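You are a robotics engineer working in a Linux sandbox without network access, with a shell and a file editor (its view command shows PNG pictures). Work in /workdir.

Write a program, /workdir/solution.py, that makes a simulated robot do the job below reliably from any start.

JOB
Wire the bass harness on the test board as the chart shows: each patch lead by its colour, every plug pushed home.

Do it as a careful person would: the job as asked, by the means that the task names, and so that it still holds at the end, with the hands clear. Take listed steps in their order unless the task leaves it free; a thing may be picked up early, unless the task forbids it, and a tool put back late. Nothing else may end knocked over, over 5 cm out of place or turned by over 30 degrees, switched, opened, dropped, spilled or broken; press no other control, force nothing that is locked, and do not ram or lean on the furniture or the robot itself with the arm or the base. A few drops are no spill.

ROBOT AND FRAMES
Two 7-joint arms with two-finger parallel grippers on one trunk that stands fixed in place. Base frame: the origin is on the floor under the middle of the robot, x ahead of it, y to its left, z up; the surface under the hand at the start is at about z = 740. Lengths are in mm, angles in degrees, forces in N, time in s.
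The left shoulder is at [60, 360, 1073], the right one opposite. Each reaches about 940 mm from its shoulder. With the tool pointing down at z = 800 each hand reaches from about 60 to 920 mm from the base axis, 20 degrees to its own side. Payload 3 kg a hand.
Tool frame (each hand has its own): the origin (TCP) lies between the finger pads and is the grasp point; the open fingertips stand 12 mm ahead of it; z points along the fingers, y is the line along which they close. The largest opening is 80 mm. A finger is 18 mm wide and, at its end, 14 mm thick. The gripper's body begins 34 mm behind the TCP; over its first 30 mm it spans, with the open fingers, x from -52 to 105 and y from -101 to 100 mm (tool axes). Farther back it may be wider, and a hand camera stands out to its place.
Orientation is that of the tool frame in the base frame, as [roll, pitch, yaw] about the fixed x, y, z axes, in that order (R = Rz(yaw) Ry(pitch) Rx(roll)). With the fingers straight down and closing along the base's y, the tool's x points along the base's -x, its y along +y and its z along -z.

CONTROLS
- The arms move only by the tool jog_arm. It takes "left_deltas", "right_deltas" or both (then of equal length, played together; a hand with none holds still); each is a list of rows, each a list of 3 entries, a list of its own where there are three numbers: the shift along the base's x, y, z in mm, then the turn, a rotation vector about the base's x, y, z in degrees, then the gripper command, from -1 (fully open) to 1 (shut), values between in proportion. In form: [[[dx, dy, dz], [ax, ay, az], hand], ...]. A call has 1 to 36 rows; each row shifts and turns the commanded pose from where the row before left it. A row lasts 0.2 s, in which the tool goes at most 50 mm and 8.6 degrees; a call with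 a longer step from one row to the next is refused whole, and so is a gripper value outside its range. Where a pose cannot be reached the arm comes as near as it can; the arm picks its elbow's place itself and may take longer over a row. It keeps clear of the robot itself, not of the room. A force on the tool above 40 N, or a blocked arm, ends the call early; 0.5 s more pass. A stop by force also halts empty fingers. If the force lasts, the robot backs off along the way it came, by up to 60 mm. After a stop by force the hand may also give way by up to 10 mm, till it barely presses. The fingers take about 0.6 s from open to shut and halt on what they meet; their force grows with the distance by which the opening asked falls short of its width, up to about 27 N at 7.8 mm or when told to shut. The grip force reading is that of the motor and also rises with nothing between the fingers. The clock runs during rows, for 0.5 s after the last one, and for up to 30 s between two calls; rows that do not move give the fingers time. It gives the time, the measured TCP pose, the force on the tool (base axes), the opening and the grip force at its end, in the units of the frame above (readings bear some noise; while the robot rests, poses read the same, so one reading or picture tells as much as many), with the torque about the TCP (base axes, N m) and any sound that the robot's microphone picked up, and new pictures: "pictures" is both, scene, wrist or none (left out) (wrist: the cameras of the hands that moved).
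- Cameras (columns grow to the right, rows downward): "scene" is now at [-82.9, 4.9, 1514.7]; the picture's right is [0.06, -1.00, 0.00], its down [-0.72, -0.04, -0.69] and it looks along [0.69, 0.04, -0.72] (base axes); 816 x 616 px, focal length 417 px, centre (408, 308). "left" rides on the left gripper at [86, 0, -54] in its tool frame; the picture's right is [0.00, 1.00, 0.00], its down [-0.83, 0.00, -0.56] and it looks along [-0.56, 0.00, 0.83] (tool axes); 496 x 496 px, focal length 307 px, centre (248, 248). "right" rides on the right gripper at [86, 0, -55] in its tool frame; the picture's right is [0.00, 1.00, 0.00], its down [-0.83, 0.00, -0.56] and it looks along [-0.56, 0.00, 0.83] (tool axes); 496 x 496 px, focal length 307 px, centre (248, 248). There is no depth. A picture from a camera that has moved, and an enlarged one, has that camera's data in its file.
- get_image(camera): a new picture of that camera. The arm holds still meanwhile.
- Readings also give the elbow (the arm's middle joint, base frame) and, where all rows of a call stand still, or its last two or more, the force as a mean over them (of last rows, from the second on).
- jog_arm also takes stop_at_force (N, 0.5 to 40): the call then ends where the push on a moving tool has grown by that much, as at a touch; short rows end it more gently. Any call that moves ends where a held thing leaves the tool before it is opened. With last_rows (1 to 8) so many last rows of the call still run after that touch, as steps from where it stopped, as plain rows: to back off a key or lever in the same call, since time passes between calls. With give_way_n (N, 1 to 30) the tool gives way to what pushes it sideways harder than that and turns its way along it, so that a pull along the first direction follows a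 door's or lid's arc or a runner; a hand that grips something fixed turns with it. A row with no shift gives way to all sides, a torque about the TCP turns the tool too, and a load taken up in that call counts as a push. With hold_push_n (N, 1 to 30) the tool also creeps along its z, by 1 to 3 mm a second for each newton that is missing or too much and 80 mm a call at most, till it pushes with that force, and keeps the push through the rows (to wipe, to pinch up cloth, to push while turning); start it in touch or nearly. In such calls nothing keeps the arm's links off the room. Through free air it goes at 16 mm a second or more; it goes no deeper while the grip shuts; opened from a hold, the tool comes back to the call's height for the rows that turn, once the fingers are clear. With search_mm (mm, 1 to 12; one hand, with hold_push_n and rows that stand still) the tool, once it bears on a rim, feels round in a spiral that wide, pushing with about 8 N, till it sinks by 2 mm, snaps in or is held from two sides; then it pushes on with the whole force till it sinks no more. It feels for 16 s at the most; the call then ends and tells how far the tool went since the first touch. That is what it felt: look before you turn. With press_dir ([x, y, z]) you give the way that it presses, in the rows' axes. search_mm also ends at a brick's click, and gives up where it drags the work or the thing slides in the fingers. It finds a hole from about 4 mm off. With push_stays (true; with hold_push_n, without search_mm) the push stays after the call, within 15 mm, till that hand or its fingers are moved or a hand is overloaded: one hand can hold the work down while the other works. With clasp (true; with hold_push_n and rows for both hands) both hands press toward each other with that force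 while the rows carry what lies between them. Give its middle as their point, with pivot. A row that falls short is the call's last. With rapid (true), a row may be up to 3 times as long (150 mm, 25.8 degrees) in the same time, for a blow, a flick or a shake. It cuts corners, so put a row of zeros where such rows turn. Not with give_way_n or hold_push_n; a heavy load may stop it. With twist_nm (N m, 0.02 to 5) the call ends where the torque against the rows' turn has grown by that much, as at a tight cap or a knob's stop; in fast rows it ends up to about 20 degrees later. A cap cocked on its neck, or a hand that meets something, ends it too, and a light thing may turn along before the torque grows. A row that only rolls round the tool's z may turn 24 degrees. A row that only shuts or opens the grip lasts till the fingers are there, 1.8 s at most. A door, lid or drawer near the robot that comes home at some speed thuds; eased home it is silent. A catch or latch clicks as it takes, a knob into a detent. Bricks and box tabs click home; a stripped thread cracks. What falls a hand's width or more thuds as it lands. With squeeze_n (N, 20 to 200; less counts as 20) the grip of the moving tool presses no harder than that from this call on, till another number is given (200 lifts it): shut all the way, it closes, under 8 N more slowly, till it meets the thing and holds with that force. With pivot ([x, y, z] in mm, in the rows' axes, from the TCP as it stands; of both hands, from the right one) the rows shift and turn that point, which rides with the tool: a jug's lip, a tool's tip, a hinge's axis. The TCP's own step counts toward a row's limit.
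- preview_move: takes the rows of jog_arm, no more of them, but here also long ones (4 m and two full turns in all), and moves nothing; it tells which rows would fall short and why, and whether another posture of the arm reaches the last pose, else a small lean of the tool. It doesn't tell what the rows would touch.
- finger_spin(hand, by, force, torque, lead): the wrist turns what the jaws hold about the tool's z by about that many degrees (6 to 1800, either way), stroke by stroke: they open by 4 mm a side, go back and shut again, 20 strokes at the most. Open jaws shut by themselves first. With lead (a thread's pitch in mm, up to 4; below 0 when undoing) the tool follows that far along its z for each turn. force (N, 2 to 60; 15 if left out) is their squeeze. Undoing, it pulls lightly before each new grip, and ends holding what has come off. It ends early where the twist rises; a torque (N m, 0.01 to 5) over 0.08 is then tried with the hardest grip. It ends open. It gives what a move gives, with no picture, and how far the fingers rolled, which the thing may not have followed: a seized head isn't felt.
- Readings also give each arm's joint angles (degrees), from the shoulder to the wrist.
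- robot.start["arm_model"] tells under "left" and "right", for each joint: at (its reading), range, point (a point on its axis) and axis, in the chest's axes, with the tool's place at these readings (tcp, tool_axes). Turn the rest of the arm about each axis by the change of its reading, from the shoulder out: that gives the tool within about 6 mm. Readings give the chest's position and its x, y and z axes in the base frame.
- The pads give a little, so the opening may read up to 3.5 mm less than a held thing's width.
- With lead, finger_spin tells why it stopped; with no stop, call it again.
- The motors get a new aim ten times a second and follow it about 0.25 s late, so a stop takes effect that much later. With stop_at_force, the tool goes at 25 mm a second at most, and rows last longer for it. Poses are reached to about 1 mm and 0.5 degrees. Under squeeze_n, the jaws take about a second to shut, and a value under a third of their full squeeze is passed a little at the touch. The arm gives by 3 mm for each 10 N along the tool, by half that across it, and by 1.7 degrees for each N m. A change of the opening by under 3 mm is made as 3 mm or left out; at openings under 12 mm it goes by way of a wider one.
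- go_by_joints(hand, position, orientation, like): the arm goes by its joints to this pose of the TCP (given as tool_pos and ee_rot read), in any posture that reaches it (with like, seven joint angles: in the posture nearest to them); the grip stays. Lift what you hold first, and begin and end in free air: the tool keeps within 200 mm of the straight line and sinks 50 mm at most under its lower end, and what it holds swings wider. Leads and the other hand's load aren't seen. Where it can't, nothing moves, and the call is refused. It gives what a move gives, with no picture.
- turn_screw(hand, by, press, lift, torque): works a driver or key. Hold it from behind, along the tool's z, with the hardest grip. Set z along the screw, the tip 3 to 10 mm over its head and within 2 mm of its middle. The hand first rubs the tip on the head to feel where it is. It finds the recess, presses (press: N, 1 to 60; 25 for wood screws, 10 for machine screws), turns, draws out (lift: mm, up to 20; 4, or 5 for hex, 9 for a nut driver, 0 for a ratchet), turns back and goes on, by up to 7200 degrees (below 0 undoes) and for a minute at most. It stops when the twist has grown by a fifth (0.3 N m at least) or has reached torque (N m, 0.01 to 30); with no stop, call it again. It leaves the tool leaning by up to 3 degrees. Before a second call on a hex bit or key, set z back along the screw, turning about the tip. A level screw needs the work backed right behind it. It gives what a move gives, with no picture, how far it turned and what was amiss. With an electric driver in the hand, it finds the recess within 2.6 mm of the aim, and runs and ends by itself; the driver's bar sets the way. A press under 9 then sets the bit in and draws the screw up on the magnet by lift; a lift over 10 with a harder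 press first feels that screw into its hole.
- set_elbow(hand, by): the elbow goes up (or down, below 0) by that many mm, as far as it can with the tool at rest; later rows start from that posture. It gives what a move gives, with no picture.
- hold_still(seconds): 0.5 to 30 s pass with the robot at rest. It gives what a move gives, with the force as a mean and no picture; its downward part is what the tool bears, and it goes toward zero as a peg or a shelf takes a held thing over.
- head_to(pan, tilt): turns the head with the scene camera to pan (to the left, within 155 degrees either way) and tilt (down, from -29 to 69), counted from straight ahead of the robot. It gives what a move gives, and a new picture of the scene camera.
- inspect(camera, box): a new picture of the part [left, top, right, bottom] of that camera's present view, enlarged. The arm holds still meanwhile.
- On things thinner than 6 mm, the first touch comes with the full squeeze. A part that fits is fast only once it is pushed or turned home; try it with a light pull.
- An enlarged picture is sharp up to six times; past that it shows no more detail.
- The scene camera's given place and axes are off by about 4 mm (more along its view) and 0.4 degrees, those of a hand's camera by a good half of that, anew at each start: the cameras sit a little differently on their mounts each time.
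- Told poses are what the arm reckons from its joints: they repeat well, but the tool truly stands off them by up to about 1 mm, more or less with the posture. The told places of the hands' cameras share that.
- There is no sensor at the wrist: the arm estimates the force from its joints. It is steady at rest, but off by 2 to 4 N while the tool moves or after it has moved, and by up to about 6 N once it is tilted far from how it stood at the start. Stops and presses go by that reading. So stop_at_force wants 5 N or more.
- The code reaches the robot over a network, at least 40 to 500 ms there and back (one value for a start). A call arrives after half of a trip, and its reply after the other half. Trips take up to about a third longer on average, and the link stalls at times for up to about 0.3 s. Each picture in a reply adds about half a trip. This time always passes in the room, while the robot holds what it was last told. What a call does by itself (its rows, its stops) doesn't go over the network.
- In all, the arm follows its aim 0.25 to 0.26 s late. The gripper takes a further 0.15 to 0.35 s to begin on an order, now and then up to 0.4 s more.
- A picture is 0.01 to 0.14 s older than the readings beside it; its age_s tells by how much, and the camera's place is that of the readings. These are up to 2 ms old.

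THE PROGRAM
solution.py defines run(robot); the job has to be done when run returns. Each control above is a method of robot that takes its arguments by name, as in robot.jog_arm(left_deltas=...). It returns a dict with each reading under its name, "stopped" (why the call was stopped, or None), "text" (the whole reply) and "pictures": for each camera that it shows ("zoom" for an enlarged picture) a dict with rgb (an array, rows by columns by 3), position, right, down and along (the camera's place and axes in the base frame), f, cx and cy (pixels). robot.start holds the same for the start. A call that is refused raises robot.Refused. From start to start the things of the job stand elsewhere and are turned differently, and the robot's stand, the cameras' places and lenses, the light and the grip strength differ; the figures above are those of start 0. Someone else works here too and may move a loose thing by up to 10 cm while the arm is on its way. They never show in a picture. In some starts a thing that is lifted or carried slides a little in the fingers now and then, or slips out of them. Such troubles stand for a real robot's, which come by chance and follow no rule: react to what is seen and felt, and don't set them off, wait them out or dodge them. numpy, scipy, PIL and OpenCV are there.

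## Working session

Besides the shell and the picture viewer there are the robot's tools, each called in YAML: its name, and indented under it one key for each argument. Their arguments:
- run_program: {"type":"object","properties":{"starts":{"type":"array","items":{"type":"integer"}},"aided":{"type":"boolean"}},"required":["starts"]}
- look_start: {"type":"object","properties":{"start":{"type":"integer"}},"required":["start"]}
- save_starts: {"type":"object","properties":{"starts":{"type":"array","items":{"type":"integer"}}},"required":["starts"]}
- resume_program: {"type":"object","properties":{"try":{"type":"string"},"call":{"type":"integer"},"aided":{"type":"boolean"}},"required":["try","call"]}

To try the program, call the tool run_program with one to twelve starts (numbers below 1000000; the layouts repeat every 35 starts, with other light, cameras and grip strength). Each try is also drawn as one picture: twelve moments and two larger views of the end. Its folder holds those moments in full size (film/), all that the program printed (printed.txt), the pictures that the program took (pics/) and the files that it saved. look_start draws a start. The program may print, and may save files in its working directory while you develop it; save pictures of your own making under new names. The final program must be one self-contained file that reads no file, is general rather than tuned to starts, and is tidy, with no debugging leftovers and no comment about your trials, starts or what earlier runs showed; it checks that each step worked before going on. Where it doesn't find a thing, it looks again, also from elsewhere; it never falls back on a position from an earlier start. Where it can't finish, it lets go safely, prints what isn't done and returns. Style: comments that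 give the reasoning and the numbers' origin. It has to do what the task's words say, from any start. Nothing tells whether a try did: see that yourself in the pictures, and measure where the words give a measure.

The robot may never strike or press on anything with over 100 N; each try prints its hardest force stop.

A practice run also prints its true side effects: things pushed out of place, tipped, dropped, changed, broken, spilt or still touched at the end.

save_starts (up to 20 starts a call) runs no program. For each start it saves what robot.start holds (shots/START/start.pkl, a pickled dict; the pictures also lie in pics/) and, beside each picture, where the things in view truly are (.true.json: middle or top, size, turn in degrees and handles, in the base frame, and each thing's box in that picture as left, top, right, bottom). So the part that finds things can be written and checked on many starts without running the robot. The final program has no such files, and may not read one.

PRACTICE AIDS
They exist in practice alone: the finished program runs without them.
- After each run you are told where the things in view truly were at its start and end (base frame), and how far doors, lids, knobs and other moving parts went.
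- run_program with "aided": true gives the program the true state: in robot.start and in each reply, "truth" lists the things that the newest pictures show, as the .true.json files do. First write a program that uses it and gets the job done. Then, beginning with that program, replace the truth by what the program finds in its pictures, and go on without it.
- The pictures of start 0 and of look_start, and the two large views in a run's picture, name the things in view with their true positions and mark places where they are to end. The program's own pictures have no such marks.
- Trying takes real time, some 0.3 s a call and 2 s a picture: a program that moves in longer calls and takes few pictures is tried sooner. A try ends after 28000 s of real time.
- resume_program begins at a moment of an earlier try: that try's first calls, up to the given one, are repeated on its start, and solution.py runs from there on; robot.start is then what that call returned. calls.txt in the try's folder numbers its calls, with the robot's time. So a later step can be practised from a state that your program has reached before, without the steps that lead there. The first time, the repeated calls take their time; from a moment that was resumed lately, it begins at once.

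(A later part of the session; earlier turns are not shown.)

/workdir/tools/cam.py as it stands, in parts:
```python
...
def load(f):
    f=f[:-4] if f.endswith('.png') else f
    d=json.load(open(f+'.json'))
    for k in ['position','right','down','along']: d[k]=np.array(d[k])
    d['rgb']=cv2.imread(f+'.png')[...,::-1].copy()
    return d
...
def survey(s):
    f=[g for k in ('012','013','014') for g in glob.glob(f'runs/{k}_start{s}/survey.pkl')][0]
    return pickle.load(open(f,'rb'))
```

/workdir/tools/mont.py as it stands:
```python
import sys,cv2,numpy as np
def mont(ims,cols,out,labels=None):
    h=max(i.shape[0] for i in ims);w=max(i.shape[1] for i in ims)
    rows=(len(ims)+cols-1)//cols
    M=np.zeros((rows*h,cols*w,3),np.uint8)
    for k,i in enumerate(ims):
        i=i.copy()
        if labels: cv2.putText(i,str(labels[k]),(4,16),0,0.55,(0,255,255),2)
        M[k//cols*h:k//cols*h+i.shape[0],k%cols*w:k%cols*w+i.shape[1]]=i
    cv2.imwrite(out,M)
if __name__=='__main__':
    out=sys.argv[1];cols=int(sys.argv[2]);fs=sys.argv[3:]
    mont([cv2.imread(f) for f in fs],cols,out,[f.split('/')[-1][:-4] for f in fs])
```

View /workdir/v/a.png

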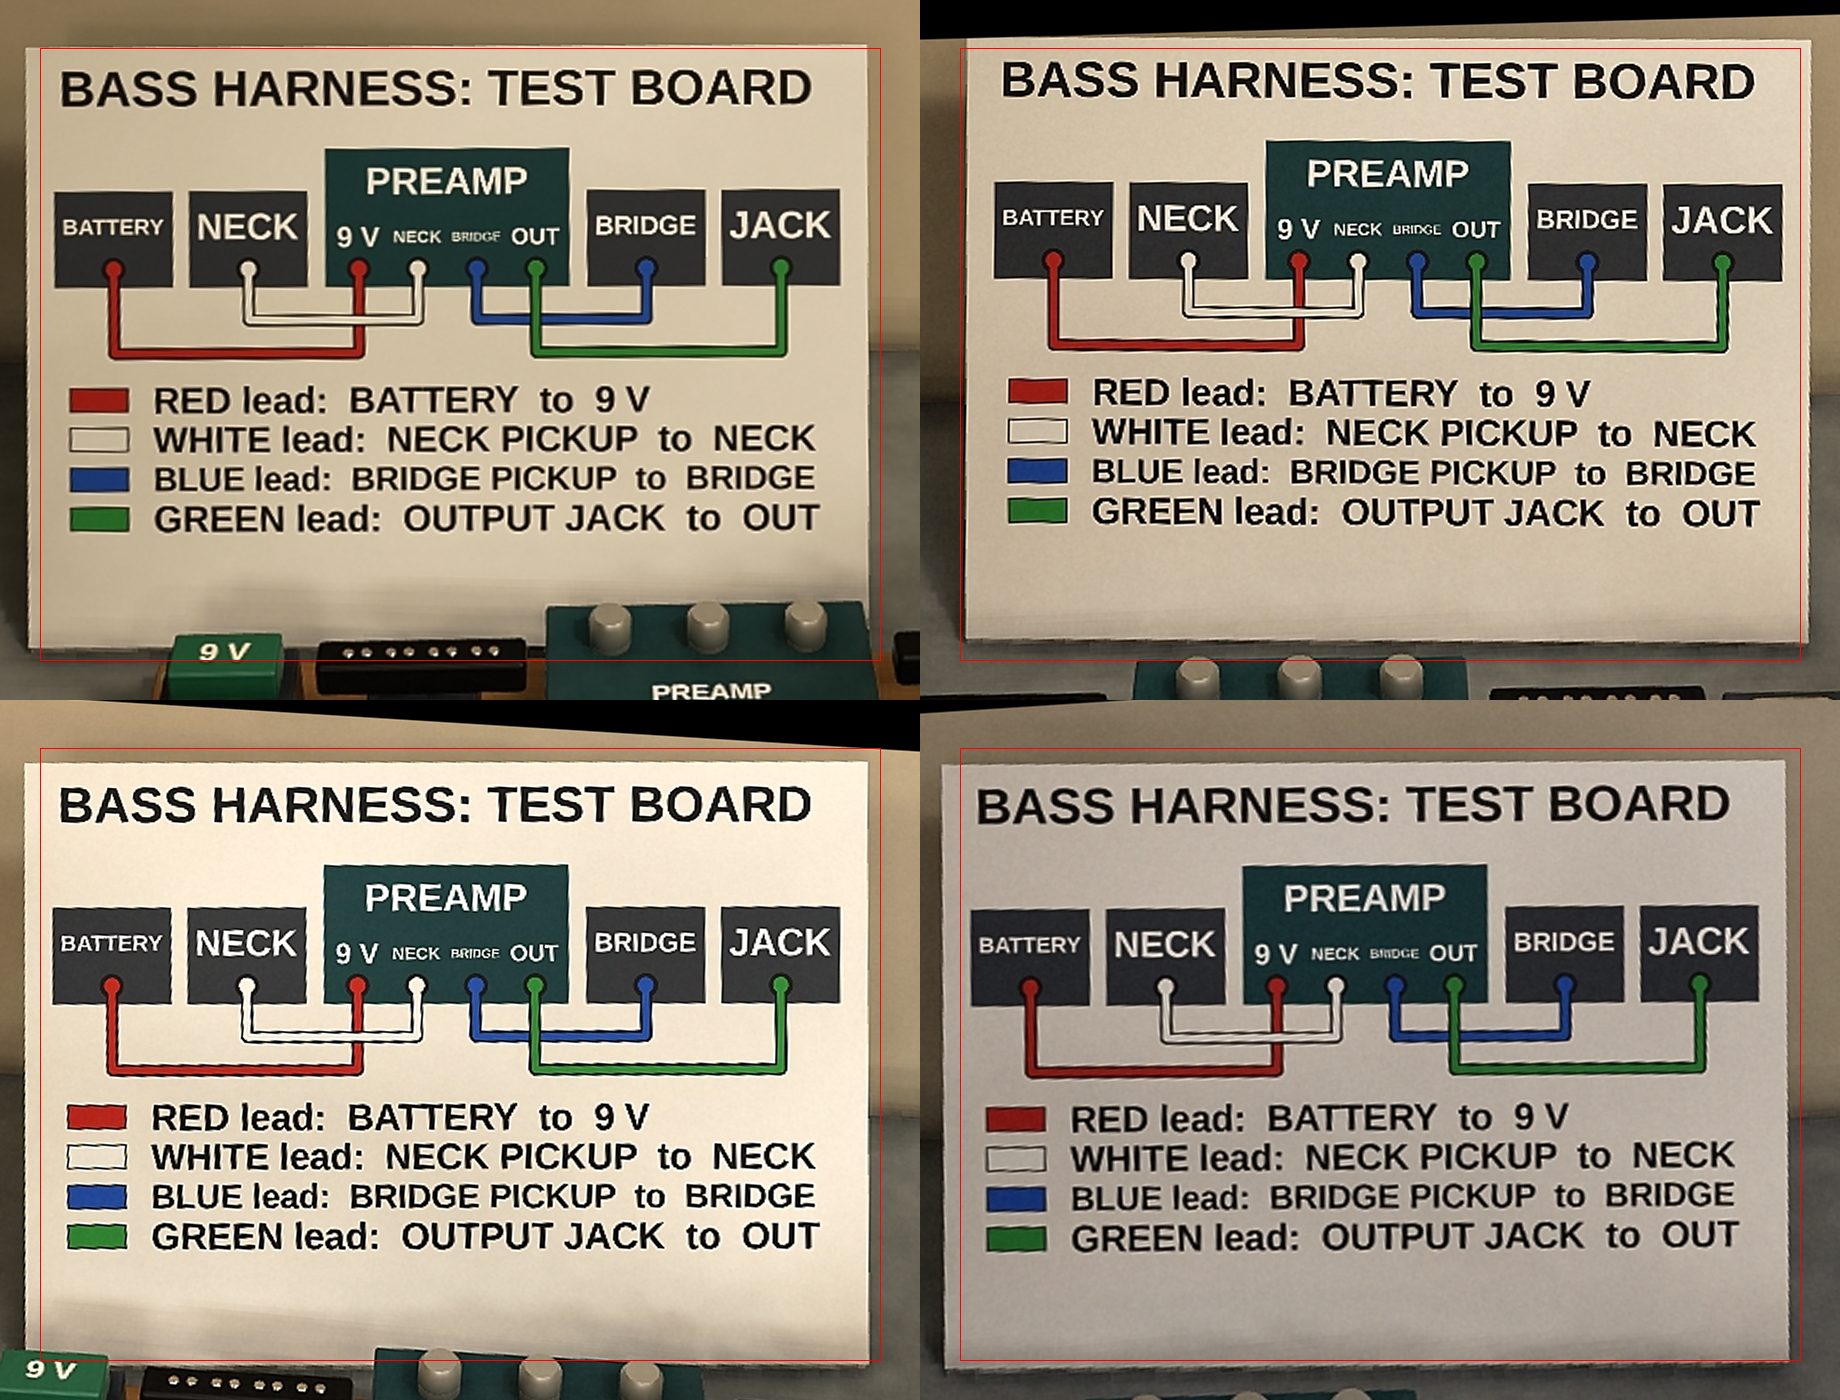

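```bash
cd /workdir && cat > src/p1_model.py <<'E'
"""Wire the bass harness on the test board as its chart shows.

The head camera finds the board, the chart and the leads, and the wiring is read off the chart.
Then, lead by lead in the chart's order:
  1. The lead is lifted by the middle of its cord till both plugs hang free, and is laid down
     before its sockets while the hand draws back, so that both plugs point at the board.
  2. Each plug is taken by its barrel, measured in the fingers, set before its socket (measured
     by the same hand camera) and pushed in till it snaps.
At the end every socket is looked at once more.

Lengths are in mm, angles in degrees, places in the base frame. On the board, u runs forward
from the plane of the sockets and v to the left from the middle of their row.
"""
import itertools
from dataclasses import dataclass, field

import cv2
import numpy as np
from scipy import ndimage, optimize, sparse, spatial
from scipy.spatial.transform import Rotation

HANDS = ("left", "right")
COLOURS = ("red", "white", "blue", "green")     # in the order of the chart's list

# ---- Sizes of the things, as measured in camera pictures ---------------------------------------
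TABLE = 740.0                                   # height of the table top (task description)
TABLE_FRONT = -240.0                            # u of its front edge
SOCKET_V = (218.0, 130.0, 54.0, 18.0, -18.0, -54.0, -130.0, -218.0)     # left to right
SOCKET_UP = 39.3                                # their axes over the table
RING_R = 7.5                                    # the metal ring round each socket
BASE = (-5, 88, -266, 266, 16)                  # u from, to, v from, to, height
BLOCKS = ((0, 50, 186, 250, 77),                # battery
          (0, 48, 104, 156, 66), (9, 35, 80, 180, 84),          # neck pickup: box, bar
          (0, 72, -78, 78, 62), (33, 57, -58, 58, 80),          # preamp: box, knobs
          (0, 48, -156, -104, 66), (9, 35, -180, -80, 84),      # bridge pickup: box, bar
          (0, 50, -250, -186, 70))              # output jack
CHART_WIDE, CHART_HIGH, CHART_LEAN = 420.0, 302.0, 30.0         # the printed face
CHART_DEEP = 173.0                              # its wedge-shaped stand
TERMINAL_X = (-167.0, -99.5, -44.5, -15.0, 15.0, 44.5, 99.5, 167.0)     # dots of the diagram
TERMINAL_Y = 191.0                              # and their height along the face
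BARREL_R, BARREL_HALF = 5.5, 14.0               # the coloured part of a plug
BOOT = 9.0                                      # the black sleeve behind it
PIN = {"red": 9.5, "white": 14.0, "blue": 14.0, "green": 14.0}
CORD_R, CORD_LONG = 2.0, 330.0

# ---- The hand, in its tool frame (task description; the split into parts from pictures) --------
FINGER_END, FINGER_HALF, FINGER_THICK = 12.0, 9.0, 14.0
HAND_PARTS = ((-24, 32, -101, 101, -100, -34),  # body: x from, to, y from, to, z from, to
              (-53, -24, -17, 17, -86, -48),    # box opposite the camera
              (32, 110, -14, 14, -90, -50),     # camera on its bracket
              (-55, 55, -55, 55, -260, -100))   # wrist


class Failed(Exception):
    """A step didn't work; the text says which."""


def heading(angle):
    """The level unit vector at this angle from the base's x."""
    a = np.radians(angle)
    return np.stack([np.cos(a), np.sin(a), np.zeros_like(a)], -1)


def wrap(angle):
    return (angle + 180.0) % 360.0 - 180.0


def corners(x0, x1, y0, y1, z0, z1):
    return np.array(list(itertools.product((x0, x1), (y0, y1), (z0, z1))), float)


def tool_axes(yaw, pitch=0.0, roll=0.0):
    """The tool's axes as columns. At zero the fingers point down and close along y, with the
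    camera on the robot's side; pitch swings the fingers forward, roll to the left."""
    turn = Rotation.from_euler("ZXY", [yaw, roll, -pitch], degrees=True)
    return turn.as_matrix() @ np.diag([-1.0, 1.0, -1.0])


@dataclass
class Frame:
    """A place on the table and a direction: the board's or the chart's own coordinates."""
    x: float
    y: float
    yaw: float

    def axes(self):
        return np.array([heading(self.yaw), heading(self.yaw + 90), [0, 0, 1]])

    def to_base(self, local):
        return np.asarray(local, float) @ self.axes() + [self.x, self.y, TABLE]

    def to_local(self, point):
        return (np.asarray(point, float) - [self.x, self.y, TABLE]) @ self.axes().T


def socket_place(board, socket):
    return board.to_base([0, SOCKET_V[socket], SOCKET_UP])


def chart_point(chart, right, up):
    """A point of the chart's face, counted from the middle of its lower edge."""
    lean = np.radians(CHART_LEAN)
    right, up = np.broadcast_arrays(right, up)
    return chart.to_base(np.stack([up * np.sin(lean), -right, up * np.cos(lean)], -1))


def solids(board, chart):
    """The corners of all that stands on the table and may hide a lead."""
    half = CHART_WIDE / 2
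    wedge = np.vstack([chart.to_base(corners(0, CHART_DEEP, -half, half, 0, 0)),
                       chart_point(chart, [-half, half], CHART_HIGH),
                       chart_point(chart, [-half, half], CHART_HIGH) + 22 * heading(chart.yaw)])
    return [board.to_base(corners(*block[:4], BASE[4], block[4])) for block in BLOCKS] + [wedge]


def clearance(points, board, chart):
    """How far each point stays from the board and the chart; zero inside them."""
    local = board.to_local(points)
    gap = np.full(local.shape[:-1], np.inf)
    for u0, u1, v0, v1, top in (BASE,) + BLOCKS:
        outside = np.maximum(np.maximum([u0, v0, -99] - local, local - [u1, v1, top]), 0)
        gap = np.minimum(gap, np.linalg.norm(outside, axis=-1))
    u, v, z = np.moveaxis(chart.to_local(points), -1, 0)
    lean = np.radians(CHART_LEAN)
    to_chart = np.maximum.reduce([z * np.sin(lean) - u * np.cos(lean), abs(v) - CHART_WIDE / 2,
                                  z - CHART_HIGH * np.cos(lean), u - CHART_DEEP])
    # The chart is placed by the head camera alone, whose error is some 10 mm at that distance.
    return np.minimum(gap, np.maximum(to_chart - 12, 0))


def finger_corners(opening, side):
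    """A convex hull round one finger, which thickens outward toward the hand's body."""
    w = opening / 2
    hull = np.vstack([corners(-9.5, 9.5, w, w + FINGER_THICK, FINGER_END, FINGER_END),
                      corners(-10, 10, w, w + 17, -10, -10),
                      corners(-13, 13, w + 8, w + 36, -34, -34)])
    return hull * [1, side, 1]
E
cat > src/p2_see.py <<'E'


# ==== Pictures ==================================================================================

class View:
    """A picture with its camera. `shift` corrects the told place of the camera, and `hidden`
    lists convex bodies (by their corners) that cover parts of the picture."""

    def __init__(self, picture, shift=0.0, hidden=()):
        self.rgb = np.asarray(picture["rgb"], np.float32)
        self.place = np.asarray(picture["position"], float) + shift
        self.axes = np.array([picture["right"], picture["down"], picture["along"]], float)
        self.f = float(picture["f"])
        self.centre = np.array([picture["cx"], picture["cy"]]) - 0.5    # as an array index
        self.free = np.ones(self.rgb.shape[:2], np.uint8)
        for body in hidden:
            self.hide(body)

    def project(self, points):
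        d = (np.asarray(points, float) - self.place) @ self.axes.T
        return self.centre + self.f * d[..., :2] / np.maximum(d[..., 2:], 1.0)

    def ray(self, pixel):
        d = (np.asarray(pixel, float) - self.centre) / self.f
        d = d @ self.axes[:2] + self.axes[2]
        return d / np.linalg.norm(d, axis=-1, keepdims=True)

    def hide(self, body):
        outline = cv2.convexHull(np.clip(self.project(body), -2e4, 2e4).astype(np.int32))
        cv2.fillConvexPoly(self.free, outline, 0)

    def sample(self, points, image=None):
        """The picture (or an image made from it) where these points of space appear."""
        return read(self.rgb if image is None else image, self.project(points))

    def sees(self, points):
        pixel = self.project(points)
        inside = ((pixel >= 0) & (pixel <= np.array(self.free.shape[::-1]) - 1)).all(-1)
        return inside & (read(self.free.astype(np.float32), pixel) > 0.99)


def read(image, pixels):
    """Interpolated values of an image at (column, row) pairs in an array of any shape."""
    flat = np.asarray(pixels, np.float32).reshape(-1, 2)
    count, wide = len(flat), 4096               # remap takes no more than 32767 in a row
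    flat = np.resize(flat, (-(-count // wide), min(count, wide), 2))
    values = cv2.remap(image, flat, None, cv2.INTER_LINEAR, borderMode=cv2.BORDER_REPLICATE)
    return values.reshape((-1,) + image.shape[2:])[:count].reshape(np.shape(pixels)[:-1] + image.shape[2:])


def log_of(rgb):
    """Logarithms make contrasts independent of the light; the offset tames noise in the dark."""
    return np.log(np.maximum(rgb, 0) + 12.0)


def disc(diameter):
    return cv2.getStructuringElement(cv2.MORPH_ELLIPSE, (diameter, diameter))


def level_grid(x0, x1, y0, y1, z):
    """Points 1 mm apart on a level plane; the first index runs along x, the second along y."""
    x, y = np.meshgrid(np.arange(x0, x1), np.arange(y0, y1), indexing="ij")
    return np.stack([x, y, np.full(x.shape, z)], -1)


def tints(log):
    """How red, blue and green each pixel is, scaled to about 1 on a lead. Wood and floor tiles
    are reddish too, but hold far more green than blue, which the red lead doesn't."""
    r, g, b = np.moveaxis(log, -1, 0)
    return {"red": (r - g - 0.9 * np.maximum(g - b - 0.15, 0)) / 1.1,
            "blue": (b - np.maximum(r, g)) / 0.7,
            "green": (g - np.maximum(r, b)) / 0.7}


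# ==== Finding the board and the chart ===========================================================

def find_board(view):
    """The board by its row of eight bright rings with dark holes, or None."""
    grid = level_grid(400, 1000, -500, 450, TABLE + SOCKET_UP)
    grey = log_of(view.sample(grid).mean(-1))
    radius = np.hypot(*np.mgrid[-12:13, -12:13])

    def mean_over(mask):
        return cv2.filter2D(grey, -1, (mask / mask.sum()).astype(np.float32))

    ring = mean_over((radius > 3.5) & (radius < 6.3))
    rings = np.minimum(ring - mean_over((radius > 8.5) & (radius < 11)),
                       2 * (ring - mean_over(radius < 1.5)))
    rings = np.clip(cv2.dilate(rings, disc(3)), 0, 0.6) / 0.6 * view.sees(grid)
    best, board = 0.7, None                     # at least this share of the rings must show
    for yaw in np.arange(-20, 20.1, 0.4):
        steps = np.rint(np.outer(SOCKET_V, heading(yaw + 90)[:2])).astype(int)
        score = np.mean([np.roll(rings, -step, (0, 1)) for step in steps], 0)
        score = cv2.GaussianBlur(score.astype(np.float32), (0, 0), 1)
        if score.max() > best:
            best = score.max()
            board = Frame(*grid[np.unravel_index(score.argmax(), score.shape)][:2], yaw)
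    return board


def find_chart(view, board, guess=None):
    """The chart by the upper and side edges of its white face, or None. The blue channel sets
    it off best from the beige wall."""
    blue = log_of(cv2.GaussianBlur(view.rgb[..., 2], (0, 0), 0.8))
    half, along = CHART_WIDE / 2, np.linspace(0.03, 0.97, 14)
    side = CHART_HIGH * (0.25 + 0.75 * along)   # the board may hide the lowest quarter

    def rim(inset):
        return np.vstack([chart_point(Frame(0, 0, 0), a, b) for a, b in (
            (CHART_WIDE * along - half, CHART_HIGH - inset), (inset - half, side), (half - inset, side))])

    def search(xs, ys, yaws, inset):
        best, found = 0.0, None
        places = np.stack(np.meshgrid(xs, ys, [0.0]), -1).reshape(-1, 1, 3)
        for yaw in yaws:
            inner, outer = (view.sample(places + rim(d) @ Frame(0, 0, yaw).axes(), blue) for d in (inset, -inset))
            score = np.clip(inner - outer, -0.3, 0.3).mean(1) / 0.3
            if score.max() > best:
                best, found = score.max(), Frame(*places[score.argmax(), 0, :2], yaw)
        return found, best

    if guess is None:
        guess, _ = search(board.x + np.arange(60, 330, 6), board.y + np.arange(-330, 330, 6),
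                          board.yaw + np.arange(-24, 25, 3), 7)
    score = 0.0
    for step, inset in ((2.0, 4.0), (0.7, 1.5)):
        if guess is not None:
            near = np.arange(-6, 7) * step
            guess, score = search(guess.x + near, guess.y + near, guess.yaw + near / 3, inset)
    return guess if score > 0.55 else None


def read_chart(view, chart):
    """The two sockets of each colour, or None. The diagram shows the sockets in their order on
    the board, each with a dot from which a wire of the lead's colour runs down."""
    paper = np.median(log_of(view.sample(chart_point(chart, np.linspace(-190, 190, 40), 45.0))), 0)
    wiring = {colour: [] for colour in COLOURS}
    for socket, x in enumerate(TERMINAL_X):
        strip = chart_point(chart, x + np.arange(-7, 7.1, 0.5)[:, None], TERMINAL_Y - np.arange(0.0, 18))
        strength = {colour: np.median(tint, 1).max()
                    for colour, tint in tints(log_of(view.sample(strip)) - paper).items()}
        colour = max(strength, key=strength.get)
        wiring[colour if strength[colour] > 0.35 else "white"].append(socket)
    return wiring if all(len(pair) == 2 for pair in wiring.values()) else None
E
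cat > tools/build.sh <<'E'
#!/bin/bash
cd /workdir && cat src/p[0-9]*.py > ${1:-solution.py}
E
chmod +x tools/build.sh; tools/build.sh /tmp/sol.py
cat > tools/t_chart.py <<'E'
import sys,time,glob;sys.path[:0]=['tools','/tmp']
from cam import survey,json
from sol import *
import pickle
out={}
for s in range(35):
    d=survey(s);t=time.process_time();b=find_board(View(d['zm']));t1=time.process_time()
    c0=find_chart(View(d['scene']),b);t2=time.process_time()
    c=find_chart(View(d['zm']),b,c0) if c0 else None
    T=[t for f in glob.glob(f'shots/{s}/pics/*.true.json') for t in json.load(open(f))['things'] if 'chart' in t['name']]
    w=read_chart(View(d['zm']),c or c0) if c0 else None
    f=lambda F:F and np.round([F.x,F.y,F.yaw],1).tolist()
    out[s]=(f(b),f(c or c0))
    print(s,f(b),f(c0),f(c),(np.round(np.array(T[0]['centre'])-86.5*heading(T[0]['yaw']+90))[:2],T[0]['yaw']+90) if T else '',w==dict(red=[0,2],white=[1,3],blue=[4,6],green=[5,7]),round(t1-t,1),round(t2-t1,1))
pickle.dump(out,open('frames.pkl','wb'))
E
python3 tools/t_chart.py
```

```text
0 [698.0, 34.0, 0.4] [846.2, -59.3, -4.5] None  True 1.3 0.4
1 [739.0, -68.0, -0.4] [876.3, -110.8, 2.7] [874.5, -112.8, 3.5]  True 1.3 0.4
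2 [695.0, -119.0, -0.0] [849.2, -188.2, -3.3] [852.6, -186.2, -3.2]  True 1.3 0.4
3 [597.0, -60.0, 0.4] [707.8, 64.0, 0.1] [706.5, 65.3, -0.5] (array([699.,  60.]), -1.0) True 1.2 0.4
4 [693.0, -108.0, -0.0] [852.3, -146.8, 1.4] [852.3, -145.6, 0.8]  True 1.3 0.4
5 [747.0, -63.0, -0.0] [885.6, -151.8, -1.8] [878.2, -149.3, -2.0]  True 1.3 0.4
6 [727.0, -68.0, 0.8] [868.9, -116.1, -2.5] [869.1, -117.6, -2.0]  True 1.3 0.4
7 [649.0, -120.0, -0.0] [787.2, -81.8, -0.2] [787.4, -82.3, -0.0] (array([770., -79.]), 0.0) True 1.3 0.4
8 [649.0, -124.0, -0.0] [799.2, -131.8, 6.0] None  True 1.4 0.4
9 [692.0, -13.0, -0.0] [848.7, 66.9, -2.3] [850.9, 66.7, -3.8]  True 1.3 0.4
10 [649.0, -115.0, 0.4] [785.7, -37.1, -5.9] [783.9, -39.6, -4.6]  True 1.3 0.4
11 [750.0, -64.0, -0.0] [902.7, -72.2, -5.3] [902.2, -71.7, -5.5]  True 1.3 0.4
12 [685.0, -113.0, -0.0] [835.5, -188.5, -4.6] [836.1, -186.6, -5.2]  True 1.3 0.4
13 [632.0, -65.0, -0.0] [767.2, -81.1, 5.1] [769.9, -83.9, 5.8] (array([782., -84.]), 6.0) True 1.3 0.4
14 [599.0, 32.0, -0.0] [755.2, -4.5, -1.4] [754.7, -11.2, -1.5] (array([738.,  -5.]), -1.0) True 1.4 0.4
15 [688.0, -60.0, -0.4] [816.0, -24.8, -0.3] [815.4, -24.9, -0.3] (array([820., -32.]), 1.0) True 1.4 0.4
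16 [650.0, -110.0, 0.4] [782.6, -81.4, 5.5] [781.2, -82.9, 6.3] (array([770., -89.]), 6.0) True 1.4 0.4
17 [699.0, -17.0, -0.0] [831.2, 54.4, -2.3] [817.0, 53.2, -3.0]  True 1.4 0.4
18 [737.0, -119.0, -0.4] [892.4, -192.5, 1.7] [890.5, -190.3, 0.5]  True 1.4 0.4
19 [734.0, -55.0, -0.0] [866.1, -141.2, 0.7] [867.6, -145.0, 2.0]  True 1.3 0.4
20 [585.0, 41.0, 0.4] [737.7, -11.8, -1.9] [737.8, -12.6, -2.0] (array([744., -20.]), -2.0) True 1.5 0.4
21 [585.0, -70.0, -0.0] [715.7, 1.9, 5.1] [715.9, 1.1, 5.1] (array([725.,   6.]), 5.0) True 1.4 0.4
22 [641.0, -22.0, -0.0] [775.8, -100.8, 0.7] [774.5, -98.2, -0.1] (array([775., -92.]), 1.0) True 1.6 0.4
23 [680.0, -10.0, 0.4] [803.5, -20.8, 4.1] [802.9, -20.3, 3.5]  True 1.5 0.4
24 [736.0, -121.0, -0.4] [871.9, -223.1, -7.0] [876.7, -225.3, -6.8]  True 1.5 0.4
25 [688.0, -17.0, -0.0] [804.0, 24.2, 0.7] [804.1, 23.4, 0.8]  True 1.4 0.4
26 [680.0, 33.0, -0.0] [783.4, 50.9, -1.6] [784.2, 50.1, -1.5] (array([798.,  52.]), -1.0) True 1.6 0.4
27 [636.0, -117.0, -0.0] [783.4, -131.8, -0.4] [782.0, -130.6, -1.0] (array([ 784., -130.]), 0.0) True 1.4 0.4
28 [585.0, -59.0, 0.4] [710.4, -18.5, 4.8] [708.4, -16.7, 4.2] (array([716., -26.]), 5.0) True 1.7 0.4
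29 [684.0, 31.0, -0.0] [802.7, 142.2, -2.3] [804.2, 140.1, -1.5]  True 1.6 0.4
30 [746.0, -9.0, -0.0] [883.4, -22.4, 6.3] [882.2, -21.8, 6.0]  True 1.5 0.4
31 [695.0, 37.0, 0.4] [851.1, 11.6, 5.3] [847.7, 12.1, 4.7] (array([840.,   8.]), 5.0) True 1.3 0.4
32 [743.0, -69.0, -0.0] [898.9, -167.1, -3.8] [897.4, -169.0, -3.2]  True 1.3 0.4
33 [693.0, 41.0, -0.0] [822.4, 94.2, 2.3] [806.2, 96.3, 1.1] (array([817.,  86.]), 3.0) True 1.4 0.4
34 [691.0, -15.0, -0.4] [814.3, -14.5, -3.7] [812.3, -14.6, -3.6]  True 1.3 0.4
```

```bash
cd /workdir && cat > src/p3_leads.py <<'E'


# ==== Finding the leads =========================================================================

@dataclass
class Plug:
    place: np.ndarray                           # middle of the barrel
    yaw: float                                  # where the pin points
    score: float

    def at(self, ahead):
        return self.place + np.multiply.outer(ahead, heading(self.yaw))


@dataclass
class Lead:
    plugs: list = field(default_factory=list)
    cord: np.ndarray = field(default_factory=lambda: np.zeros((0, 3)))      # points of its middle line
    run: np.ndarray = field(default_factory=lambda: np.zeros(0))            # their way to the nearer plug
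    gaps: np.ndarray = field(default_factory=lambda: np.zeros((0, 3)))      # where something covers it

    def points(self):
        """Points along all of the lead."""
        return np.vstack([self.cord] + [plug.at(np.arange(-24.0, 27, 3)) for plug in self.plugs])


class TopView:
    """A picture laid out on a level plane at 1 mm a pixel, with a map for each colour that is
    near 1 on that lead and near 0 elsewhere."""

    def __init__(self, view, box, z=TABLE + 4):
        self.view, self.z = view, z
        self.grid = level_grid(*box, z)
        self.valid = view.sees(self.grid)
        log = cv2.GaussianBlur(log_of(view.sample(self.grid)), (0, 0), 0.7)
        if self.valid.any():
            log -= np.median(log[self.valid], 0)        # most of it is the grey table
        self.light = log.mean(-1)
        self.maps = {colour: self.narrow(tint) for colour, tint in tints(log).items()}
        # White is what stands out in all three channels and is no lead of another colour.
        self.maps["white"] = self.narrow(log.min(-1)) / 0.4 * (np.maximum.reduce(list(self.maps.values())) < 0.4)

    def narrow(self, image):
        """Keeps what is narrower than 19 mm: plugs and cords, not furniture or patches of light."""
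        image = np.where(self.valid, image, np.float32(9))
        return np.where(self.valid, image - cv2.morphologyEx(np.maximum(image, -0.7), cv2.MORPH_OPEN, disc(19)), 0)

    def value(self, image, points):
        return read(image, (np.asarray(points) - self.grid[0, 0])[..., 1::-1])

    def plugs(self, colour):
        """Up to two plugs: a filled barrel with bare flanks and a black boot behind it."""
        image = self.maps[colour]
        solid = cv2.GaussianBlur(cv2.morphologyEx(image, cv2.MORPH_OPEN, disc(7)), (0, 0), 2)
        peaks = np.argwhere((solid >= cv2.dilate(solid, disc(11))) & (solid > 0.2))
        peaks = sorted(map(tuple, peaks), key=lambda peak: -solid[peak])[:14]
        found = []
        for peak in peaks:
            level = float(solid[peak])
            plug = Plug(self.grid[peak], 0.0, 0.0)
            for shifts, yaws in ((np.arange(-12, 13, 2.0), np.arange(-180, 180, 10.0)),
                                 (np.arange(-2, 2.1, 0.5), np.arange(-8, 9, 2.0))):
                plug = self.best_plug(image, level, plug.place, shifts, plug.yaw + yaws)
            plug.score *= min(1.0, 0.5 + level)
            found.append(plug)
        plugs = []
        for plug in sorted(found, key=lambda plug: -plug.score):
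            apart = all(np.linalg.norm(plug.at(np.array([-9.0, 0, 9]))[:, None] - other.at(np.array([-9.0, 0, 9])),
                                       axis=-1).min() > 8 for other in plugs)
            if plug.score > 0.6 and apart and len(plugs) < 2:
                plugs.append(plug)
        return plugs

    def best_plug(self, image, level, place, shifts, yaws):
        ahead, aside = heading(yaws)[:, None, None, None], heading(yaws + 90)[:, None, None, None]
        places = place + shifts[:, None, None, None] * ahead[..., None, :] * np.ones((len(shifts), 1, 1))
        places = place + shifts[:, None, None] * ahead + shifts[:, None] / 3 * aside

        def patch(image, along, across):
            along, across = (a.reshape(-1, 1) for a in np.meshgrid(along, across))
            return self.value(image, places[..., None, :] + (along * ahead + across * aside)[:, :, None])

        def filled(along, across):
            return np.clip(patch(image, along, across) / level, 0, 1).mean(-1)

        barrel = np.arange(-12, 13, 3.0)
        around = patch(self.light, (16, 19, 22), (-9, 9)).mean(-1), patch(self.light, (-16, -19, -22), (-9, 9)).mean(-1)
        boot = np.clip(np.maximum(*around) - patch(self.light, (-17, -18.5, -20), (-1, 1)).mean(-1), 0, 0.8) / 0.8
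        score = (0.7 * filled(barrel, (-4, -2, 0, 2, 4)) - 0.5 * filled(barrel, (-8.5, 8.5))
                 - 0.2 * filled((17, 19), (-3, 0, 3)) + 0.3 * boot + 0.15 * filled((-27, -30, -33), (0,)))
        k = np.unravel_index(score.argmax(), score.shape)
        return Plug(np.array([*places[k][:2], TABLE + BARREL_R]), float(wrap(yaws[k[0]])), float(score[k]))

    def cord_points(self, colour, plugs):
        """Points 2 mm apart on the ridges of a colour's map, outside the plugs."""
        image = cv2.GaussianBlur(self.maps[colour], (0, 0), 0.8)
        level = np.mean([self.value(image, plug.place) for plug in plugs]) if plugs else 1.0
        points = self.grid[(image > max(0.16, 0.27 * level)) & (image > 0.8 * cv2.dilate(image, disc(5)))]
        for plug in plugs:
            points = points[np.linalg.norm((points[:, None] - plug.at(np.arange(-12.0, 27, 2)))[..., :2], axis=-1).min(1) > 9]
        if len(points) == 0:
            return points
        tree = spatial.cKDTree(points)
        points = np.array([points[near].mean(0) for near in tree.query_ball_point(points, 2.9)])
        return points[np.unique(np.rint(points / 2), axis=0, return_index=True)[1]]

    def lead(self, colour):
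        """A lead's plugs and the cord that hangs together with them."""
        plugs = self.plugs(colour)
        points = self.cord_points(colour, plugs)
        points[:, 2] = TABLE + CORD_R
        return follow_cord(plugs, points)


def follow_cord(plugs, points):
    """Walks from the plugs' boots along the points. It may jump 20 mm, which takes it under a
    plug or cord that lies across, but jumps cost extra, so it doesn't cut across the loop."""
    if not plugs or len(points) < 3:
        return Lead(plugs)
    nodes = np.vstack([plug.at(-BARREL_HALF - BOOT) for plug in plugs] + [points])
    a, b = spatial.cKDTree(nodes).query_pairs(20, output_type="ndarray").T
    step = np.linalg.norm(nodes[a] - nodes[b], axis=1)
    cost = sparse.csr_matrix((step + 0.3 * np.maximum(step - 4, 0) ** 2 + 1e-3, (a, b)), (len(nodes),) * 2)
    paid, before, _ = sparse.csgraph.dijkstra(cost, False, range(len(plugs)), True, min_only=True)
    run, gaps = np.where(np.isfinite(paid), 0.0, np.inf), []
    for node in np.argsort(paid):
        if before[node] >= 0:
            jump = np.linalg.norm(nodes[node] - nodes[before[node]])
            run[node] = run[before[node]] + jump
            if jump > 4.5 and before[node] >= len(plugs):
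                gaps.append((nodes[node] + nodes[before[node]]) / 2)
    # With one plug in view the walk may cover the whole cord; its far half counts from the other end.
    run = np.minimum(run, CORD_LONG - run)
    keep = run > 0
    return Lead(plugs, nodes[keep], run[keep], np.reshape(gaps, (-1, 3)))
E
sed -i '/places = place + shifts\[:, None, None, None\]/d' src/p3_leads.py
sed -i 's/^from scipy import ndimage, optimize, sparse, spatial/from scipy import optimize, sparse, spatial/' src/p1_model.py
tools/build.sh /tmp/sol.py
cat > tools/dbg.py <<'E'
import cv2,numpy as np,json,glob
BGR=dict(red=(0,0,255),white=(0,255,255),blue=(255,255,0),green=(0,255,0))
def draw(top,leads):
    im=top.view.sample(top.grid)[...,::-1];im=im*(110/np.median(im[top.valid]));im[~top.valid]*=.35
    im=np.ascontiguousarray(np.clip(im,0,255).astype(np.uint8)[::-1,::-1])
    o=top.grid[-1,-1];px=lambda p:(int(round(o[1]-p[1])),int(round(o[0]-p[0])))
    for c,L in leads.items():
        for p in L.cord:
            x,y=px(p)
            if 0<=y<im.shape[0] and 0<=x<im.shape[1]: im[y,x]=(255,0,255) if c=='white' else (255,255,255)
        for g in L.gaps: cv2.circle(im,px(g),5,BGR[c],1)
        if len(L.cord): cv2.drawMarker(im,px(L.cord[L.run.argmax()]),BGR[c],1,14,2)
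        for p in L.plugs:
            cv2.arrowedLine(im,px(p.at(14.)),px(p.at(44.)),BGR[c],1,tipLength=.3);cv2.circle(im,px(p.place),2,(0,0,0),-1)
    return im
def true_plugs(s):
    T={}
    for f in glob.glob(f'shots/{s}/pics/*.true.json'):
        for t in json.load(open(f))['things']:
            if 'plug' in t['name']: T[(t['name'],tuple(t['centre']))]=t
    return list(T.values())
E
cat > tools/t_leads.py <<'E'
import sys,time,glob,pickle;sys.path[:0]=['tools','/tmp']
from cam import survey
from mont import mont
from dbg import *
from sol import *
F=pickle.load(open('frames.pkl','rb'));ims=[]
for s in range(35):
    d=survey(s);b,c=Frame(*F[s][0]),Frame(*F[s][1]);row=[];msg='';t=time.process_time()
    for k,ys in (('zl',(150,560)),('zr',(-560,-150))):
        v=View(d[k],hidden=solids(b,c));top=TopView(v,(b.x-280,b.x+290,b.y+ys[0],b.y+ys[1]))
        L={col:top.lead(col) for col in COLOURS};row.append(draw(top,L))
        for col,l in L.items():
            if l.plugs:
                msg+=f' {k}:{col[0]} '+','.join('%.2f'%p.score for p in l.plugs)+' run %d'%(l.run.max() if len(l.run) else 0)
                for p in l.plugs:
                    T=[t for t in d['truth']+true_plugs(s) if t['name']==col+' plug']
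                    if T:
                        t_=min(T,key=lambda t:np.linalg.norm(np.array(t['centre'])-p.place));e=np.linalg.norm(np.array(t_['centre'])-p.place);ey=wrap(t_['yaw']+90-p.yaw)
                        if e>17 or abs(ey)>8: msg+=' !!(%d,%d)'%(e,ey)
    print(s,msg);ims.append(cv2.resize(np.hstack(row),None,fx=.75,fy=.75,interpolation=cv2.INTER_AREA))
print(time.process_time()-t)
for k in range(3): mont(ims[k*12:k*12+12],3,f'v/sc{k}.png',list(range(k*12,k*12+12)))
E
python3 tools/t_leads.py
```

```text
0  zl:r 1.07,1.07 run 164 zl:b 1.11,1.09 run 164 zl:g 0.89,0.84 run 71 !!(673,-51) !!(650,-23) zr:w 1.11,1.09 run 164 zr:g 1.10,1.09 run 164
1  zl:r 1.04,1.04 run 164 zl:b 1.09,1.09 run 164 zr:w 1.05,1.04 run 164 zr:b 0.75 run 0 !!(754,5) zr:g 1.07,1.07 run 164
2  zl:r 1.07,1.07 run 164 zl:b 1.10,1.10 run 164 zr:w 1.08,1.04 run 164 zr:g 1.05,1.05 run 164
3  zl:r 1.10,1.09 run 134 zl:w 0.61 run 65 !!(606,-4) zl:b 1.12,1.12 run 93 zr:w 1.10,1.08 run 48 zr:b 0.66 run 0 !!(536,145) zr:g 1.07,1.07 run 164
4  zl:r 1.08,1.08 run 164 zl:w 0.70,0.68 run 144 !!(578,-13) !!(478,-79) zl:b 1.08,0.90 run 164 zl:g 0.77,0.76 run 13 !!(598,173) !!(600,25) zr:r 0.90,0.65 run 0 !!(762,-179) !!(750,-29) zr:w 1.07,0.99 run 164 zr:b 0.89,0.66 run 10 !!(591,157) !!(569,-51) zr:g 1.06,1.05 run 164
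5  zl:r 0.88,0.88 run 164 zl:w 0.67,0.62 run 73 !!(692,107) !!(718,77) zl:b 1.08,1.08 run 164 zl:g 0.75 run 58 !!(809,158) zr:w 1.09,1.07 run 164 zr:g 1.08,1.07 run 164
6  zl:r 1.05,1.04 run 164 !!(20,-2) !!(20,-2) zl:b 1.10,1.10 run 164 zl:g 0.75 run 12 !!(782,-74) zr:w 1.12,1.06 run 164 zr:g 1.06,1.05 run 164
7  zl:r 1.09,1.09 run 164 zl:b 1.11,1.09 run 164 zr:w 1.08,1.06 run 57 zr:g 1.06,1.06 run 164 !!(18,2) !!(18,2)
8  zl:r 1.07,1.06 run 164 zl:b 1.08,1.08 run 164 zr:w 1.08,1.08 run 164 zr:g 1.04,1.02 run 164 !!(17,3) !!(17,3)
9  zl:r 1.07,1.07 run 164 zl:w 0.74,0.71 run 164 !!(636,123) !!(750,117) zl:b 1.07,1.04 run 164 zl:g 0.93,0.73 run 95 !!(802,-146) !!(836,24) zr:w 1.05,1.02 run 164 zr:b 0.69 run 0 !!(712,-23) zr:g 1.05,1.03 run 164
10  zl:r 1.07,1.07 run 164 zl:w 0.61,0.60 run 140 !!(681,92) !!(562,4) zl:b 1.11,1.11 run 164 zr:w 1.08,1.07 run 163 zr:g 0.91,0.86 run 140
11  zl:r 1.08,1.08 run 164 zl:w 0.68 run 13 !!(669,100) zl:b 1.08,1.07 run 164 zl:g 0.79 run 41 !!(657,-7) zr:w 1.06,1.06 run 164 zr:g 1.05,1.04 run 164 !!(38,3)
12  zl:r 1.08,1.07 run 164 zl:b 0.75 run 22 zr:w 1.09,1.05 run 164 zr:g 1.07,1.06 run 164
13  zl:r 1.07,1.07 run 164 zl:w 0.75 run 12 !!(520,-101) zl:b 1.11,1.11 run 163 zr:w 1.09,1.05 run 164 zr:g 1.06,1.06 run 164
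14  zl:r 0.92,0.88 run 164 zl:w 0.70,0.63 run 51 !!(693,157) !!(687,45) zl:b 1.07,1.06 run 164 zl:g 0.75 run 10 !!(809,70) zr:w 1.10,1.10 run 138 zr:g 1.08,1.07 run 164
15  zl:r 1.05,1.05 run 164 zl:w 0.62 run 0 !!(608,1) zl:b 1.11,1.10 run 164 zl:g 0.76 run 0 !!(742,102) zr:w 1.10,1.06 run 164 zr:b 0.73 run 0 !!(616,-2) zr:g 1.02,1.01 run 164
16  zl:r 1.05,1.04 run 164 zl:w 0.76 run 127 !!(543,122) zl:b 1.08,1.06 run 164 zr:w 1.07,0.95 run 10 zr:g 1.06,1.06 run 164
17  zl:r 1.04,1.03 run 164 zl:w 0.69,0.64 run 164 !!(662,87) !!(691,-91) zl:b 1.10,1.10 run 164 zr:w 1.09,1.04 run 164 zr:g 1.08,1.07 run 164
18  zl:r 1.07,1.06 run 164 zl:w 0.68 run 152 !!(574,15) zl:b 1.08,0.70 run 164 !!(162,-172) zl:g 0.67 run 6 !!(713,13) zr:w 1.08,1.07 run 164 zr:g 1.02,1.00 run 164
19  zl:r 1.09,1.08 run 164 zl:b 1.07,1.04 run 7 zr:w 1.09,1.09 run 164 zr:g 1.05,1.03 run 164 !!(17,3)
20  zl:r 1.10,1.08 run 164 zl:w 0.62 run 0 !!(743,121) zl:b 1.08,1.07 run 126 zl:g 0.66,0.64 run 18 !!(774,2) !!(779,48) zr:w 1.06,1.06 run 163 zr:g 1.10,1.10 run 164
21  zl:r 1.09,1.09 run 164 zl:w 0.67,0.66 run 163 !!(686,-130) !!(707,-30) zl:b 1.10,1.09 run 164 zl:g 0.79,0.63 run 11 !!(828,8) !!(844,-172) zr:w 1.07,1.07 run 164 zr:g 1.08,1.07 run 164
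22  zl:r 1.08,1.07 run 164 zl:w 0.65,0.61 run 103 !!(575,175) !!(615,21) zl:b 1.10,1.08 run 164 zl:g 0.85 run 12 !!(610,-43) zr:w 1.09,1.07 run 164 zr:g 1.08,1.08 run 164
23  zl:r 1.07,1.07 run 164 zl:b 1.09,0.96 run 164 zl:g 0.80 run 23 !!(702,-143) zr:w 1.11,1.07 run 164 zr:g 0.93,0.90 run 164
24  zl:r 1.07,1.07 run 164 zl:b 1.06,1.04 run 164 zl:g 0.73 run 16 !!(792,-7) zr:w 1.08,1.07 run 164 zr:b 0.77 run 0 !!(707,-23) zr:g 1.06,1.06 run 164
25  zl:r 1.07,1.07 run 164 zl:b 1.11,1.10 run 164 zr:w 1.07,1.05 run 164 zr:g 1.08,1.08 run 164
26  zl:r 1.03,1.02 run 163 zl:w 0.71,0.65 run 121 !!(631,115) !!(651,123) zl:b 1.07,1.07 run 164 zl:g 0.75,0.74 run 26 !!(783,-69) !!(746,-69) zr:w 1.09,1.05 run 164 zr:b 0.75,0.66 run 27 !!(993,-89) !!(625,-37) zr:g 1.07,1.06 run 164
27  zl:r 1.07,1.05 run 163 zl:w 0.65 run 62 !!(669,-32) zl:b 1.06,1.05 run 164 zl:g 0.84,0.82 run 63 !!(732,-151) !!(773,-167) zr:w 1.07,1.07 run 164 zr:g 1.08,1.07 run 164
28  zl:r 1.11,1.10 run 79 zl:w 0.61 run 45 !!(557,-9) zl:b 1.13,1.12 run 81 zr:w 1.09,1.07 run 91 zr:g 1.04,1.02 run 164
29  zl:r 1.06,1.06 run 164 zl:w 0.69,0.62 run 48 !!(520,27) !!(490,159) zl:b 1.08,0.92 run 164 zl:g 0.67,0.65 run 45 !!(661,-79) !!(635,91) zr:w 1.07,1.07 run 42 zr:b 0.84 run 26 !!(575,-15) zr:g 1.07,1.06 run 164
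30  zl:r 1.07,1.07 run 164 zl:b 1.07,1.06 run 164 zr:r 0.77 run 18 !!(710,-18) zr:w 1.10,1.07 run 164 zr:b 0.74 run 21 !!(620,-25) zr:g 1.05,1.05 run 164
31  zl:r 1.03,1.03 run 164 zl:w 0.70,0.69 run 131 !!(635,-43) !!(589,-139) zl:b 1.01,0.99 run 164 zl:g 0.70 run 60 !!(721,-135) zr:w 1.09,1.09 run 164 zr:g 1.04,1.03 run 164
32  zl:r 1.06,1.05 run 164 zl:w 0.63,0.61 run 58 !!(590,-12) !!(627,-148) zl:b 1.08,1.07 run 164 zr:w 1.08,1.07 run 164 zr:g 1.07,1.06 run 164
33  zl:r 1.05,1.05 run 164 zl:w 0.62,0.62 run 119 !!(575,-39) !!(738,47) zl:b 1.10,1.09 run 164 zr:w 1.07,1.07 run 164 zr:g 1.08,1.07 run 164
34  zl:r 1.05,1.04 run 39 zl:w 0.72,0.67 run 164 !!(600,0) !!(570,-154) zl:b 1.10,1.09 run 164 zl:g 0.60 run 15 !!(615,153) zr:w 1.10,1.04 run 164 zr:b 0.90,0.62 run 14 !!(581,36) !!(753,32) zr:g 1.06,1.04 run 164
1.6012395300000009
```

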